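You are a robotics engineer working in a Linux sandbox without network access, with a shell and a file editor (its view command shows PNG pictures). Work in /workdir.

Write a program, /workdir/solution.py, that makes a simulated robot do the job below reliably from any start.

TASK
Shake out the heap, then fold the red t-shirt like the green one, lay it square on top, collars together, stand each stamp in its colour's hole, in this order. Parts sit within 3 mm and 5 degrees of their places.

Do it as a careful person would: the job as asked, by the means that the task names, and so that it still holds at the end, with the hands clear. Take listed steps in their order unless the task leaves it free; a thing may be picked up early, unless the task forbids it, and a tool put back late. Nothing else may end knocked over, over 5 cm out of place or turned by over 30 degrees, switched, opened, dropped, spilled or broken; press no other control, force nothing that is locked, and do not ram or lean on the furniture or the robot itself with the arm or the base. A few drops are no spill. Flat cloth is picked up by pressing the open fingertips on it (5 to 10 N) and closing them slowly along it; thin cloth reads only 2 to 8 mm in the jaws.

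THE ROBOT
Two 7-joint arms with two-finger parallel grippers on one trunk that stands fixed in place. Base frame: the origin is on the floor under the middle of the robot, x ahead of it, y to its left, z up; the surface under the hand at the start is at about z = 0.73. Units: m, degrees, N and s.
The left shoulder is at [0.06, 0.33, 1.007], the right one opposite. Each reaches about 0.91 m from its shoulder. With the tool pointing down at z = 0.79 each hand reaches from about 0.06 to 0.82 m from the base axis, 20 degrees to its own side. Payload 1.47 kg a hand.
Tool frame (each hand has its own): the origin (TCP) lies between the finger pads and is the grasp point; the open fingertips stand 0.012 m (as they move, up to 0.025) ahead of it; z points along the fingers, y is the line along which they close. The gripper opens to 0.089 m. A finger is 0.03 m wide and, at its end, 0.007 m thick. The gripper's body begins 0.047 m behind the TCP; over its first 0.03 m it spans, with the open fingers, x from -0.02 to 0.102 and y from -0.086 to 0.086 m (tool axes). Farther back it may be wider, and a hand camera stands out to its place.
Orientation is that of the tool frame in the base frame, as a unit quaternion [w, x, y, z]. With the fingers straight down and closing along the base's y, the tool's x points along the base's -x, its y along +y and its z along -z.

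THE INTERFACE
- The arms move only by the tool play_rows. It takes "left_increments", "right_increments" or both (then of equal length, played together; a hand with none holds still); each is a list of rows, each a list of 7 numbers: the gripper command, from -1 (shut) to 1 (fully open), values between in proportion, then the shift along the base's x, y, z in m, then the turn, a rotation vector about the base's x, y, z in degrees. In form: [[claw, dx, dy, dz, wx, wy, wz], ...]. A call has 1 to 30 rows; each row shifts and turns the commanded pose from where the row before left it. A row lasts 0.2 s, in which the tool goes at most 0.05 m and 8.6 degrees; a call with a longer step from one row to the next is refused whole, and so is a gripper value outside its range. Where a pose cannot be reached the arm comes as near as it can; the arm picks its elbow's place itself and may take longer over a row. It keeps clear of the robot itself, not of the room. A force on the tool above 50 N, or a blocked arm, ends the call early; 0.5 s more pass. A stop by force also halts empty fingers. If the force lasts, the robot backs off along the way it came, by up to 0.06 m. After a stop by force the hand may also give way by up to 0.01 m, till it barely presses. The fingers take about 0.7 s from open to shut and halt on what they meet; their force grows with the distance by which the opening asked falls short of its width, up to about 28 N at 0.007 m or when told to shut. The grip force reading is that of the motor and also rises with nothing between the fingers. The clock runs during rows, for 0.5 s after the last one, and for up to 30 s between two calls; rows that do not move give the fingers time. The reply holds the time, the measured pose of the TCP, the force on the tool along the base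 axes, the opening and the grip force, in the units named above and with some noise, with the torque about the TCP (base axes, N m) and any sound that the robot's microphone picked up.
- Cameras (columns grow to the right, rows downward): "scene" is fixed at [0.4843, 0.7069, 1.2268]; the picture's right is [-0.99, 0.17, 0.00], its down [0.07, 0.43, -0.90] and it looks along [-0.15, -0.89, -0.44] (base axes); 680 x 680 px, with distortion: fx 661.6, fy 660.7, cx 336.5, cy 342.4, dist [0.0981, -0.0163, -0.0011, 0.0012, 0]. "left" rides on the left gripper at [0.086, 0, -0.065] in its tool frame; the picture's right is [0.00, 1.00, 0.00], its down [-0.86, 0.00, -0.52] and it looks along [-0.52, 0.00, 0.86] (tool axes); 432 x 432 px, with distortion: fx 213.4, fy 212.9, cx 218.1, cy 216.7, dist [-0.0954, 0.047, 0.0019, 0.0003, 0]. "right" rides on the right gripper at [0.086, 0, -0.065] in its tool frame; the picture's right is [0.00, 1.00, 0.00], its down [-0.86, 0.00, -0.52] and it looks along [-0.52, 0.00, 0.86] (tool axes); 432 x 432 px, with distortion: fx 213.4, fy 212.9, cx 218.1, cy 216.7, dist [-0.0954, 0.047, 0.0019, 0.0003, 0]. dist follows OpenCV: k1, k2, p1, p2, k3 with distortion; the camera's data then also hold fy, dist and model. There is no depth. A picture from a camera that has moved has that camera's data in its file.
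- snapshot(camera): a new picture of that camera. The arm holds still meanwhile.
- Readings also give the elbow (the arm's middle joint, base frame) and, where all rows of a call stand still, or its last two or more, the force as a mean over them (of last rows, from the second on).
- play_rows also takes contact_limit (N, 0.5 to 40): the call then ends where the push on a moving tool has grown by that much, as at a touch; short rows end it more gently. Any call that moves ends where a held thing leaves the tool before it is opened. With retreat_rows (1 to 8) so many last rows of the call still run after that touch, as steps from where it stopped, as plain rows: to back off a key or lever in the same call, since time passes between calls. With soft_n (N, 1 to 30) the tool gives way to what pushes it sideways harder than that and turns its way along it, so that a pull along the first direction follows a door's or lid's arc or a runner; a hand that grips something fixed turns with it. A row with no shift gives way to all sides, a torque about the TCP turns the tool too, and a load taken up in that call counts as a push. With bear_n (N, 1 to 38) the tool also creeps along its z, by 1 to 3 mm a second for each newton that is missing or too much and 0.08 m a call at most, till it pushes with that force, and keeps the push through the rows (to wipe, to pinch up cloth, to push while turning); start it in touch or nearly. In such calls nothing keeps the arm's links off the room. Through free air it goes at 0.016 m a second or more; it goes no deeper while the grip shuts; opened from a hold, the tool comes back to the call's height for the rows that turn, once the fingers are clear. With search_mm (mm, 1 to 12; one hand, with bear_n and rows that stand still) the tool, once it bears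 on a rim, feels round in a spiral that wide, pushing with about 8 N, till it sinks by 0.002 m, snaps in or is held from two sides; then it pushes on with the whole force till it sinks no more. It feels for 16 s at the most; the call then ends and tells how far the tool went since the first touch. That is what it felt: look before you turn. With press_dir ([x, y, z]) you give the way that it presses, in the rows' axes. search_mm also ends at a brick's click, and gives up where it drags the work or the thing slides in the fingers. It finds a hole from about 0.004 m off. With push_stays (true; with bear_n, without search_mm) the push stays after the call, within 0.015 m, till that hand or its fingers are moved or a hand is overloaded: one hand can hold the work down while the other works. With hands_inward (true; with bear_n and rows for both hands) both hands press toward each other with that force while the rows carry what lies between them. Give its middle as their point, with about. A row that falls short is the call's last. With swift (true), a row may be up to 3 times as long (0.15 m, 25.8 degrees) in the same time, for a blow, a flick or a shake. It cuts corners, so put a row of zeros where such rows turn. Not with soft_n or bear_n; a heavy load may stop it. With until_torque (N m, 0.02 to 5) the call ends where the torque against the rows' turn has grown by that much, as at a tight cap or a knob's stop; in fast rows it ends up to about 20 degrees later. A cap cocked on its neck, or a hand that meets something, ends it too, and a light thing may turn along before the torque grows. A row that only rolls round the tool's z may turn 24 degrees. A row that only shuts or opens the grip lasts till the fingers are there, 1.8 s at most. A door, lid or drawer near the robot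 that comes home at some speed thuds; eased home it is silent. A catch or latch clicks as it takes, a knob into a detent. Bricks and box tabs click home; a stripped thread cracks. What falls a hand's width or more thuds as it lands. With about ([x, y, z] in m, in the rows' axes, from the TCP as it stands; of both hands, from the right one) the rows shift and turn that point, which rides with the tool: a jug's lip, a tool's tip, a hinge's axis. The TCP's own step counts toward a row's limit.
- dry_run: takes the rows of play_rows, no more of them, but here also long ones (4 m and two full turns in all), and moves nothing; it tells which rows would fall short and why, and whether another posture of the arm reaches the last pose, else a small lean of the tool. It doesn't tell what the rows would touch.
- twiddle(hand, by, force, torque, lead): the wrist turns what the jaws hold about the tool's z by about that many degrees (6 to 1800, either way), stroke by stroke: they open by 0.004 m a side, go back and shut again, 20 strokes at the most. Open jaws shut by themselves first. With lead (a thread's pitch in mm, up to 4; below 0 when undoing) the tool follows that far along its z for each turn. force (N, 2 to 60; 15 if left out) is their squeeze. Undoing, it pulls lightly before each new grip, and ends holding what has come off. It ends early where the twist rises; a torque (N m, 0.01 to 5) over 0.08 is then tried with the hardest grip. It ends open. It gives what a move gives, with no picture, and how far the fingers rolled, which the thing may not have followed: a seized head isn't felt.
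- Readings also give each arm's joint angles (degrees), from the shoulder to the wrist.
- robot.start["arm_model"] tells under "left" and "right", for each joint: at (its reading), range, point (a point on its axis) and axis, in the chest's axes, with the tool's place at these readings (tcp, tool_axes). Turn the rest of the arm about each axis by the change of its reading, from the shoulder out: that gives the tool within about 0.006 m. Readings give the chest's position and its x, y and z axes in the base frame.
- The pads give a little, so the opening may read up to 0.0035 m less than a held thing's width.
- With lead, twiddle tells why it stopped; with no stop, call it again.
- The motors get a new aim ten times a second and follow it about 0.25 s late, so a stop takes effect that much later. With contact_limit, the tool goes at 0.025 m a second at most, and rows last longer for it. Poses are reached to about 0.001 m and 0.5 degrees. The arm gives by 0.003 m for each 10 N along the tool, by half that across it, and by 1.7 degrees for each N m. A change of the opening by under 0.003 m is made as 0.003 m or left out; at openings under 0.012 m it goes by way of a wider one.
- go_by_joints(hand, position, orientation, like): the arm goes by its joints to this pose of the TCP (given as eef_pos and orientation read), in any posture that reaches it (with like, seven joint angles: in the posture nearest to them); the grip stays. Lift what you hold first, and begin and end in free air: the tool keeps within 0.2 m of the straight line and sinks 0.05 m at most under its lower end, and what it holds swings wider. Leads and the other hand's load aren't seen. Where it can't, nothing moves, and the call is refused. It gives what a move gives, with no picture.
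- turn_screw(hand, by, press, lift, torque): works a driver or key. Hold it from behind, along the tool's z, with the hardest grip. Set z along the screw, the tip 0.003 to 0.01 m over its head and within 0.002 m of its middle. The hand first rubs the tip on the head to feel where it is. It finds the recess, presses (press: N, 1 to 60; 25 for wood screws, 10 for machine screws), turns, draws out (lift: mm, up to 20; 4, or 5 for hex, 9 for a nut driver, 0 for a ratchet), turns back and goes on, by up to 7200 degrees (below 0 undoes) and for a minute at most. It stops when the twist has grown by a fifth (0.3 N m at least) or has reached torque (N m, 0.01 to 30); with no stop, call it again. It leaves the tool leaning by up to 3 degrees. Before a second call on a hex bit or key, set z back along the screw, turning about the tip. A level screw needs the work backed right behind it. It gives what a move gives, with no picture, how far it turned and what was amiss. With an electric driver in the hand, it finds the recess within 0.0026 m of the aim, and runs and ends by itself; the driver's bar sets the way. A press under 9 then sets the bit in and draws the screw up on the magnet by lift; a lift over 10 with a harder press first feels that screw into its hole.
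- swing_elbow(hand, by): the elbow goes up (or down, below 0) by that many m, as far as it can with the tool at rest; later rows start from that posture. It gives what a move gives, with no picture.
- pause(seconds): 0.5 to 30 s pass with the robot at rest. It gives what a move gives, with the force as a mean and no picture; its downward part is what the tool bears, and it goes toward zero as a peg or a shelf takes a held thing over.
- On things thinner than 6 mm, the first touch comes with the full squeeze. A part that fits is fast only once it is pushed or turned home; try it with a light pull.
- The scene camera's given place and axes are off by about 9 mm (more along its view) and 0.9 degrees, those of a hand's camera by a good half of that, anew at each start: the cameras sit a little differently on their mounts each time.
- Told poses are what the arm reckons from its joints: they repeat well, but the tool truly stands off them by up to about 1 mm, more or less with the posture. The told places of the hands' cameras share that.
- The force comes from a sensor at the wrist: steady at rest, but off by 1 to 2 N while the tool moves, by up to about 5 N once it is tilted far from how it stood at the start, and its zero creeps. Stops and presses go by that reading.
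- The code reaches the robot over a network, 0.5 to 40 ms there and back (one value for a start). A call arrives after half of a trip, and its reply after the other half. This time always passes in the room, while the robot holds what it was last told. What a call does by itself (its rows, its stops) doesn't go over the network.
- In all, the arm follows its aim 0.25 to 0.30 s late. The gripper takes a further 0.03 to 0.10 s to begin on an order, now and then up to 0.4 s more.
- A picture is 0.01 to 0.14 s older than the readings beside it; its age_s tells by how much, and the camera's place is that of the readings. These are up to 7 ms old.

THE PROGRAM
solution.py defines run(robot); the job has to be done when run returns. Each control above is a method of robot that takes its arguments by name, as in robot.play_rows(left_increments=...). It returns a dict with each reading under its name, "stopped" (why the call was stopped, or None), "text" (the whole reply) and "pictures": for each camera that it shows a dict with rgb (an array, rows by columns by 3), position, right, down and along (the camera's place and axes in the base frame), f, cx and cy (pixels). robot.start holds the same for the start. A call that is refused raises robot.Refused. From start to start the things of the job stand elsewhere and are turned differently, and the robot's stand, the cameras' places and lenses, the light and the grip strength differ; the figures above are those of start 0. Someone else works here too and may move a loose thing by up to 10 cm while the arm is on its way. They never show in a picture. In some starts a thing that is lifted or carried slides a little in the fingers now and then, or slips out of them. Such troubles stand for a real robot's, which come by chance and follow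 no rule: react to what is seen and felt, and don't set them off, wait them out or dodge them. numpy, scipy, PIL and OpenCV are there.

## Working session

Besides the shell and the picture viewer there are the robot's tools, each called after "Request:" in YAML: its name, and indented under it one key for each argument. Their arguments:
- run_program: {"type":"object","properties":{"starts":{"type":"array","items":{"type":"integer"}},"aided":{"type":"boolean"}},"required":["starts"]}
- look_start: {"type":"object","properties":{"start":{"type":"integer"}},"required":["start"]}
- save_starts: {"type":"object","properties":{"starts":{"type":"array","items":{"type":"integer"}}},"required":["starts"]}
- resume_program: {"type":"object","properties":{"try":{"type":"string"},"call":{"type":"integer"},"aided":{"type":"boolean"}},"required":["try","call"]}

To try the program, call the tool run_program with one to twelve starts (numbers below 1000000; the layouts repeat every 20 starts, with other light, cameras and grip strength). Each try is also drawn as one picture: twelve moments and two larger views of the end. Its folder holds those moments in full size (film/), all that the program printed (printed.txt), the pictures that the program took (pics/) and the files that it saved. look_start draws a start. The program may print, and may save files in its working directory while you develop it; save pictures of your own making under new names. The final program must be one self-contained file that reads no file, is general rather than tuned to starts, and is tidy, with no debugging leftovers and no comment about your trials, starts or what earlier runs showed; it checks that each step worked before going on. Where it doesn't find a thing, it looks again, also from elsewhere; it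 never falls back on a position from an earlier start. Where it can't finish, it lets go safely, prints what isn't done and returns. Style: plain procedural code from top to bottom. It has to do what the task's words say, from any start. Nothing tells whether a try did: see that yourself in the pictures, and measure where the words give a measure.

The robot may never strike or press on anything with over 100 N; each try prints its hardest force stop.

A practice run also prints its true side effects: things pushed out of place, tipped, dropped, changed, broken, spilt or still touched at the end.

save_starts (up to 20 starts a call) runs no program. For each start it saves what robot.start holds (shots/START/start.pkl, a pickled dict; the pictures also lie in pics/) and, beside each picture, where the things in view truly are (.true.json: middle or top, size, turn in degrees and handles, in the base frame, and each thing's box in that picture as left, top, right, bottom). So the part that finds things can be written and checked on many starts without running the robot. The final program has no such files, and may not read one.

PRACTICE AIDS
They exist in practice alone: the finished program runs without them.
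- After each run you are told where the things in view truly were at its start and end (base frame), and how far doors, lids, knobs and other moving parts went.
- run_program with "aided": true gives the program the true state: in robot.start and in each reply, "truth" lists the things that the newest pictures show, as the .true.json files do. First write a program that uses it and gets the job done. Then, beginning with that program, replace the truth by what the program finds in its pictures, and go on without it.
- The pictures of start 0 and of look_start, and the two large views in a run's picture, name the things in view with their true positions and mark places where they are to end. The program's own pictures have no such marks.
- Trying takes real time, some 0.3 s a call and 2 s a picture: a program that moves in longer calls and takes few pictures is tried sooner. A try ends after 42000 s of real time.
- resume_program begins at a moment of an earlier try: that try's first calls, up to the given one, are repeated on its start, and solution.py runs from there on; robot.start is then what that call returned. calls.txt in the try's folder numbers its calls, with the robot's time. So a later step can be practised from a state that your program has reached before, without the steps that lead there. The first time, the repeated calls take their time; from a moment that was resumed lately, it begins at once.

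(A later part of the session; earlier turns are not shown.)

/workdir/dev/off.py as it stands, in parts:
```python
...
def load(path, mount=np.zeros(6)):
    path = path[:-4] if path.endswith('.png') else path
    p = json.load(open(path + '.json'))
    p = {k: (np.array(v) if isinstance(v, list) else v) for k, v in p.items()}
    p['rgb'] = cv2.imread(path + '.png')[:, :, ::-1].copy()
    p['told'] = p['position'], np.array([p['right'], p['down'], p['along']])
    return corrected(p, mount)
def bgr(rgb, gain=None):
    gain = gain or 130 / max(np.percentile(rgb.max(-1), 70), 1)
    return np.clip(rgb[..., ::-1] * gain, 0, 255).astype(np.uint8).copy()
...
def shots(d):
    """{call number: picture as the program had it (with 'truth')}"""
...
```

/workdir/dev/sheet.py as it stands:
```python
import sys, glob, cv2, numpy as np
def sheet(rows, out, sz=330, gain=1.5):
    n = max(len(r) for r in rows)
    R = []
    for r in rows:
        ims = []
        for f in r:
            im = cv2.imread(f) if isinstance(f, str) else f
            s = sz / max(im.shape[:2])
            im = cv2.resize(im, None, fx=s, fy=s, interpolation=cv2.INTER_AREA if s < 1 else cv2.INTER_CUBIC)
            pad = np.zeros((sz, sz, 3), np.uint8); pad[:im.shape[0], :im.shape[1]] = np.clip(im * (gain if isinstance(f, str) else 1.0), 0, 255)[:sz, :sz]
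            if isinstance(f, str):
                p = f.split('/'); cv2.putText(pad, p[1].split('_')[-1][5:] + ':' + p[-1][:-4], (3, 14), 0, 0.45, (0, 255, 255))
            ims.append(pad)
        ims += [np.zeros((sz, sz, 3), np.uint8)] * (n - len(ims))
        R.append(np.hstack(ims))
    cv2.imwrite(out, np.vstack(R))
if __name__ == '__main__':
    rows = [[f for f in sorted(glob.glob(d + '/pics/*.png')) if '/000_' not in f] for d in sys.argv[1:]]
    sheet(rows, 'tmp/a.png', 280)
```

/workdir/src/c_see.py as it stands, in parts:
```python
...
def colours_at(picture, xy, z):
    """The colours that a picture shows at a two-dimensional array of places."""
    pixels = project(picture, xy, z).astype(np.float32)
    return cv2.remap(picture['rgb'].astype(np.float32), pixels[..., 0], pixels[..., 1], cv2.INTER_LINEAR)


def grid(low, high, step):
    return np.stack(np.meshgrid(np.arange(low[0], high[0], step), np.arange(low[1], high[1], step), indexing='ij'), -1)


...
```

View /workdir/tmp/a.png

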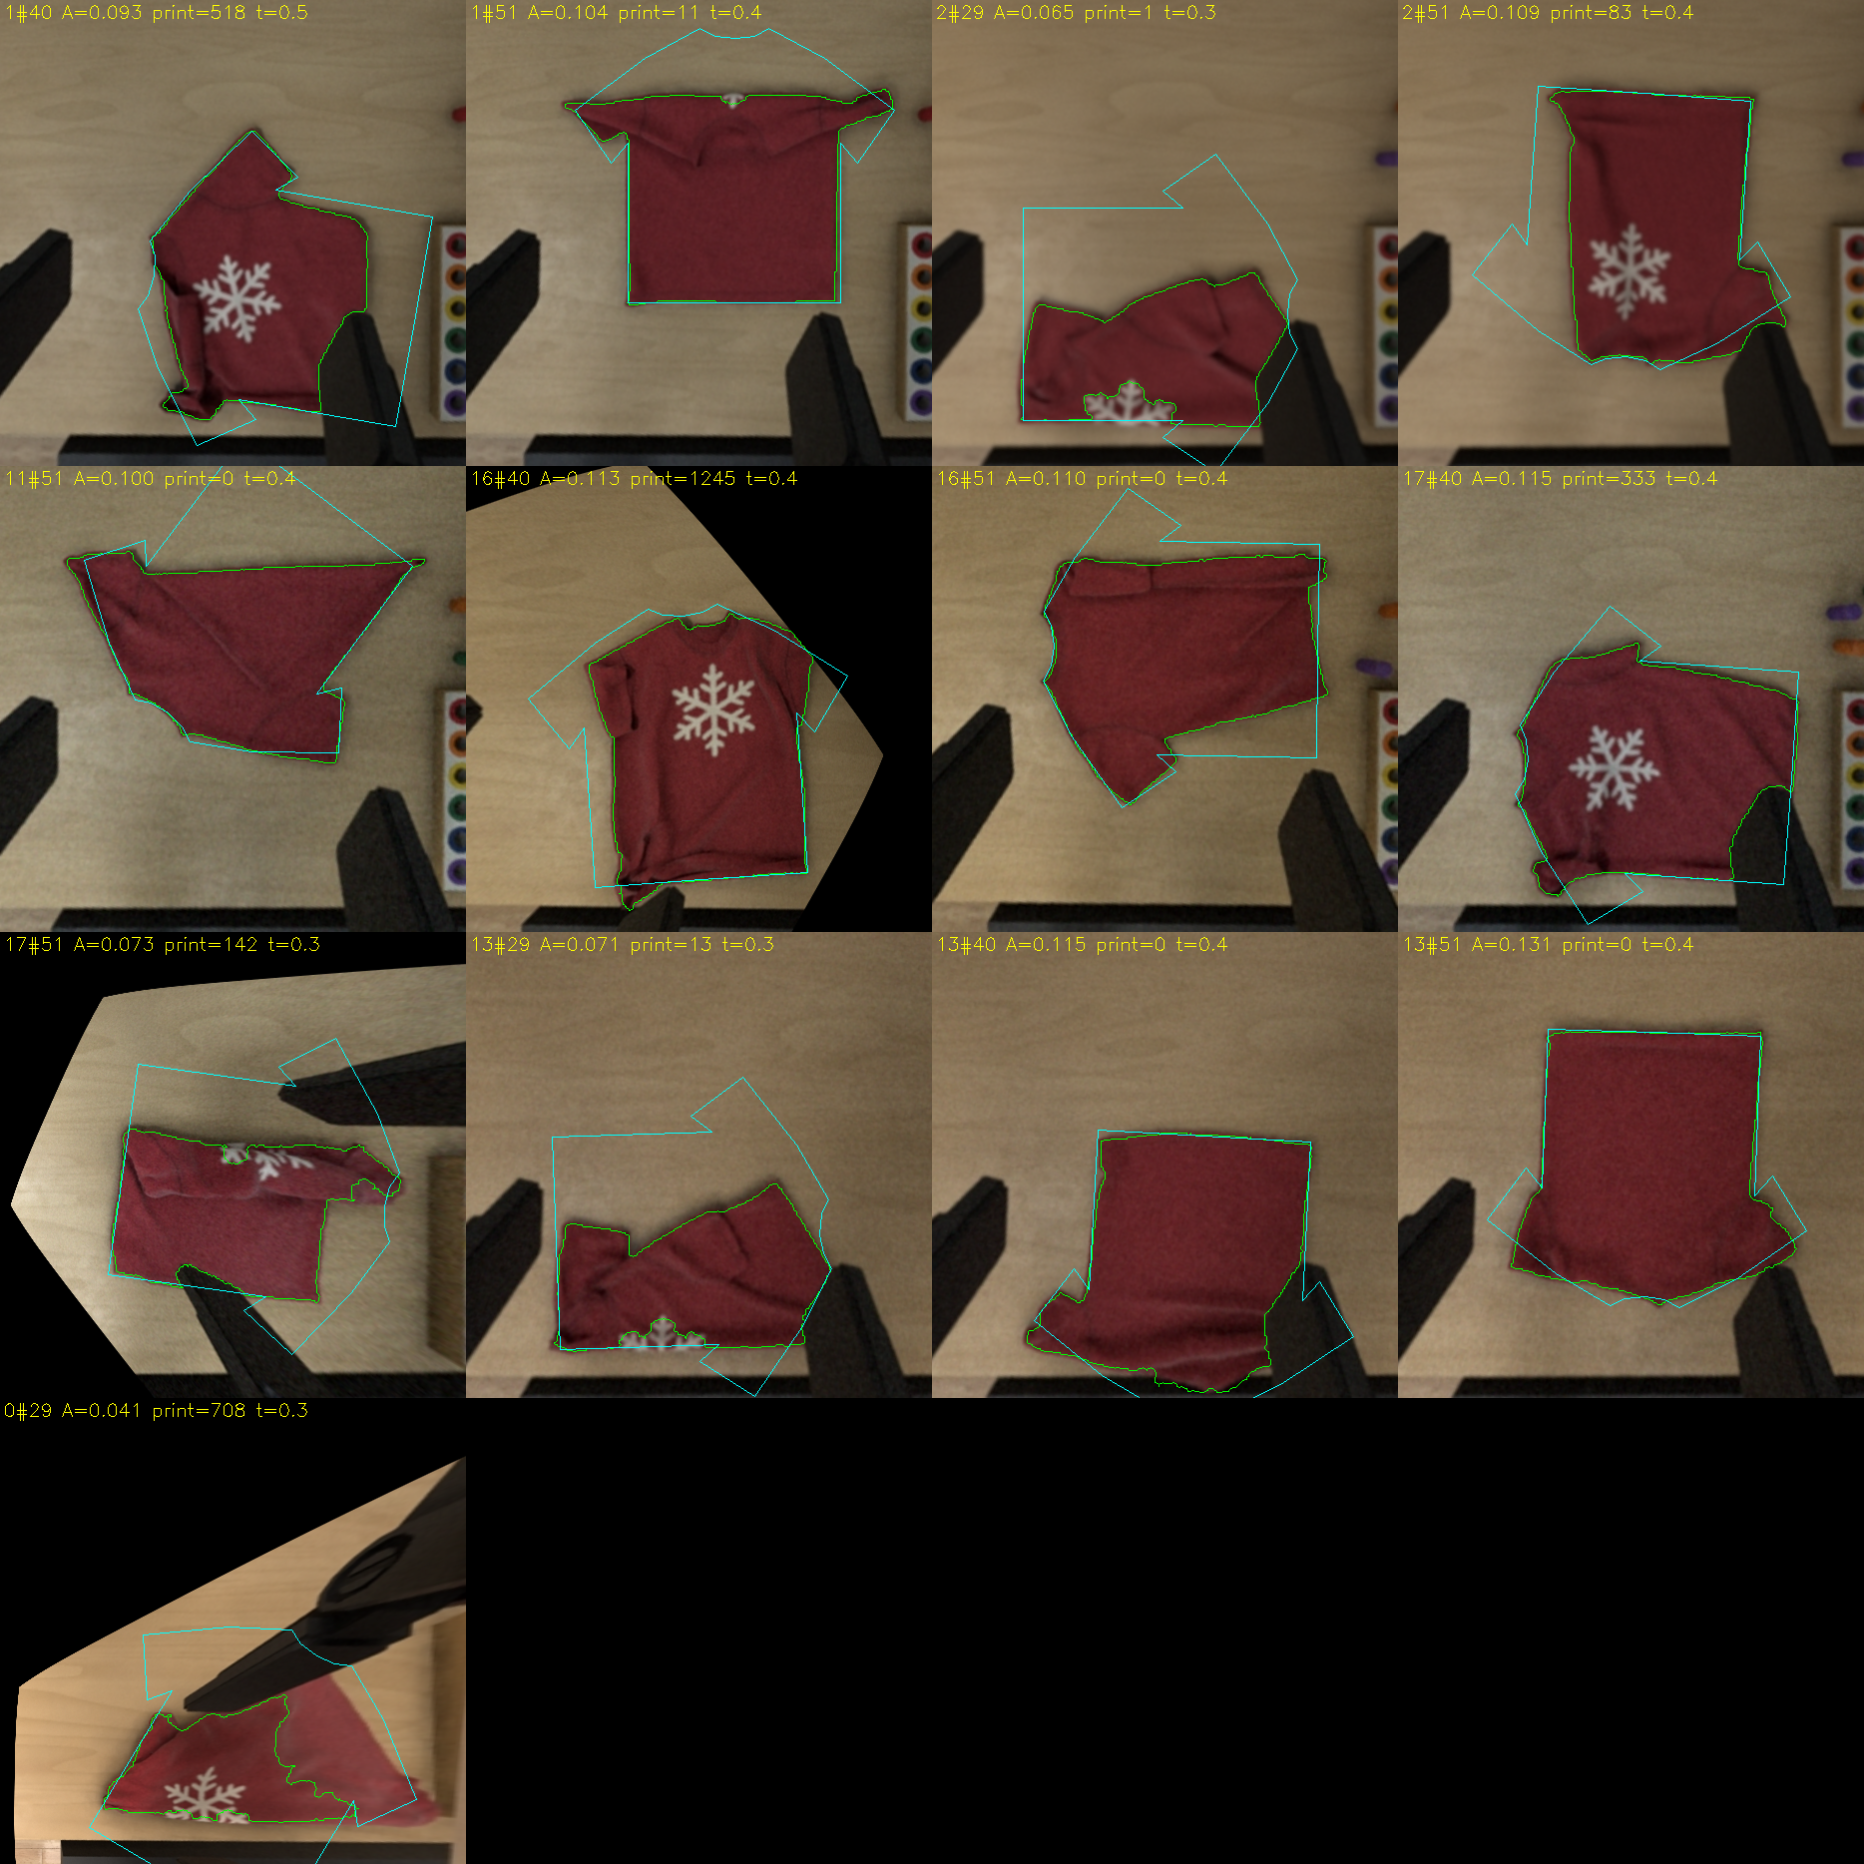

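```bash
cd /workdir; python3 - <<'EOF'
import pickle,numpy as np
st=pickle.load(open('shots/0/start.pkl','rb'))
np.set_printoptions(precision=3,suppress=True,linewidth=200)
for h in ('left','right'):
    m=st['arm_model'][h]; print(np.array(m['range']).T, np.array(m['point']))
EOF
python3 - <<'EOF'
import sys,json; sys.path.insert(0,'/workdir/dev')
from off import *
for k in range(20):
    T={t['name']:t for t in json.load(open(f'/workdir/shots/{k}/pics/000_scene.true.json'))['things']}
    g=T.get('folded green t-shirt'); tr=T.get('gift tray')
    print(k, g and (g['centre'],g['size'],g['yaw']), tr and (tr['centre'],tr['yaw']), T['red t-shirt']['centre'])
EOF
```

```text
[[-175. -116. -175.   -3. -175.  -95. -175.]
 [ 175.  118.  175.  181.  175.  178.  175.]] [[0.06  0.33  0.   ]
 [0.06  0.33  0.   ]
 [0.023 0.356 0.289]
 [0.063 0.323 0.298]
 [0.331 0.096 0.298]
 [0.331 0.096 0.298]
 [0.389 0.046 0.201]]
[[-175. -116. -175.   -3. -175.  -95. -175.]
 [ 175.  118.  175.  181.  175.  178.  175.]] [[ 0.06  -0.33   0.   ]
 [ 0.06  -0.33   0.   ]
 [-0.045 -0.084  0.12 ]
 [-0.004 -0.083  0.153]
 [ 0.287 -0.259  0.239]
 [ 0.287 -0.259  0.239]
 [ 0.345 -0.308  0.142]]
0 ([0.367, -0.268, 0.744], [0.189, 0.229, 0.021], -91.0) ([0.367, -0.245, 0.742], -90.0) [0.429, 0.168, 0.758]
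1 ([0.367, -0.268, 0.744], [0.189, 0.229, 0.021], -91.0) ([0.367, -0.245, 0.742], -90.0) [0.419, 0.15, 0.758]
2 ([0.367, -0.268, 0.744], [0.189, 0.229, 0.021], -91.0) ([0.367, -0.245, 0.742], -90.0) [0.431, 0.154, 0.758]
3 ([0.367, -0.268, 0.744], [0.189, 0.229, 0.021], -91.0) ([0.367, -0.245, 0.742], -90.0) [0.426, 0.15, 0.758]
4 ([0.367, -0.268, 0.744], [0.189, 0.229, 0.021], -91.0) ([0.367, -0.245, 0.742], -90.0) [0.432, 0.164, 0.758]
5 ([0.367, -0.268, 0.744], [0.189, 0.229, 0.021], -91.0) ([0.367, -0.245, 0.742], -90.0) [0.438, 0.165, 0.757]
6 ([0.367, -0.268, 0.744], [0.189, 0.229, 0.021], -91.0) ([0.367, -0.245, 0.742], -90.0) [0.413, 0.166, 0.758]
7 ([0.367, -0.268, 0.744], [0.189, 0.229, 0.021], -91.0) ([0.367, -0.245, 0.742], -90.0) [0.431, 0.166, 0.758]
8 ([0.367, -0.268, 0.744], [0.189, 0.229, 0.021], -91.0) ([0.367, -0.245, 0.742], -90.0) [0.416, 0.151, 0.758]
9 ([0.367, -0.268, 0.744], [0.189, 0.229, 0.021], -91.0) ([0.367, -0.245, 0.742], -90.0) [0.429, 0.168, 0.758]
10 ([0.367, -0.268, 0.744], [0.189, 0.229, 0.021], -91.0) ([0.367, -0.245, 0.742], -90.0) [0.414, 0.167, 0.758]
11 ([0.367, -0.268, 0.744], [0.189, 0.229, 0.021], -91.0) ([0.367, -0.245, 0.742], -90.0) [0.425, 0.143, 0.757]
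12 ([0.367, -0.268, 0.744], [0.189, 0.229, 0.021], -91.0) ([0.367, -0.245, 0.742], -90.0) [0.43, 0.153, 0.758]
13 ([0.368, -0.468, 0.744], [0.189, 0.229, 0.021], -91.0) ([0.367, -0.445, 0.742], -90.0) [0.438, -0.047, 0.757]
14 ([0.367, -0.268, 0.744], [0.189, 0.229, 0.021], -91.0) ([0.367, -0.245, 0.742], -90.0) [0.414, 0.168, 0.758]
15 ([0.367, -0.268, 0.744], [0.189, 0.229, 0.021], -91.0) ([0.367, -0.245, 0.742], -90.0) [0.415, 0.145, 0.757]
16 ([0.367, -0.268, 0.744], [0.189, 0.229, 0.021], -91.0) ([0.367, -0.245, 0.742], -90.0) [0.406, 0.164, 0.757]
17 ([0.367, -0.268, 0.744], [0.189, 0.229, 0.021], -91.0) ([0.367, -0.245, 0.742], -90.0) [0.426, 0.144, 0.757]
18 ([0.367, -0.268, 0.744], [0.189, 0.229, 0.021], -91.0) ([0.367, -0.245, 0.742], -90.0) [0.426, 0.15, 0.758]
19 ([0.367, -0.268, 0.744], [0.189, 0.229, 0.021], -91.0) ([0.367, -0.245, 0.742], -90.0) [0.432, 0.155, 0.758]
```

```bash
cd /workdir; cat > tmp/t3.py <<'EOF'
import sys; sys.path.insert(0,'/workdir/dev')
from off import *
ims=[]
for k in (0,5,13):
    S=shots(f'runs/009_start{k}')
    ns=sorted(S); 
    row=[]
    for n in ns[1:2]+ns[11:12]:
        p=S[n]; c=np.array([0.37,-0.25-0.2*(k==13)])
        G=grid(c-0.17,c+0.17,0.0008); im=bgr(colours_at(p,G,0.755))[::-1,::-1].copy(); row.append(im)
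    ims+=row
sheet([ims[:3],ims[3:]],'tmp/a.png',425)
EOF
python3 tmp/t3.py
```

```text
(no output)
```

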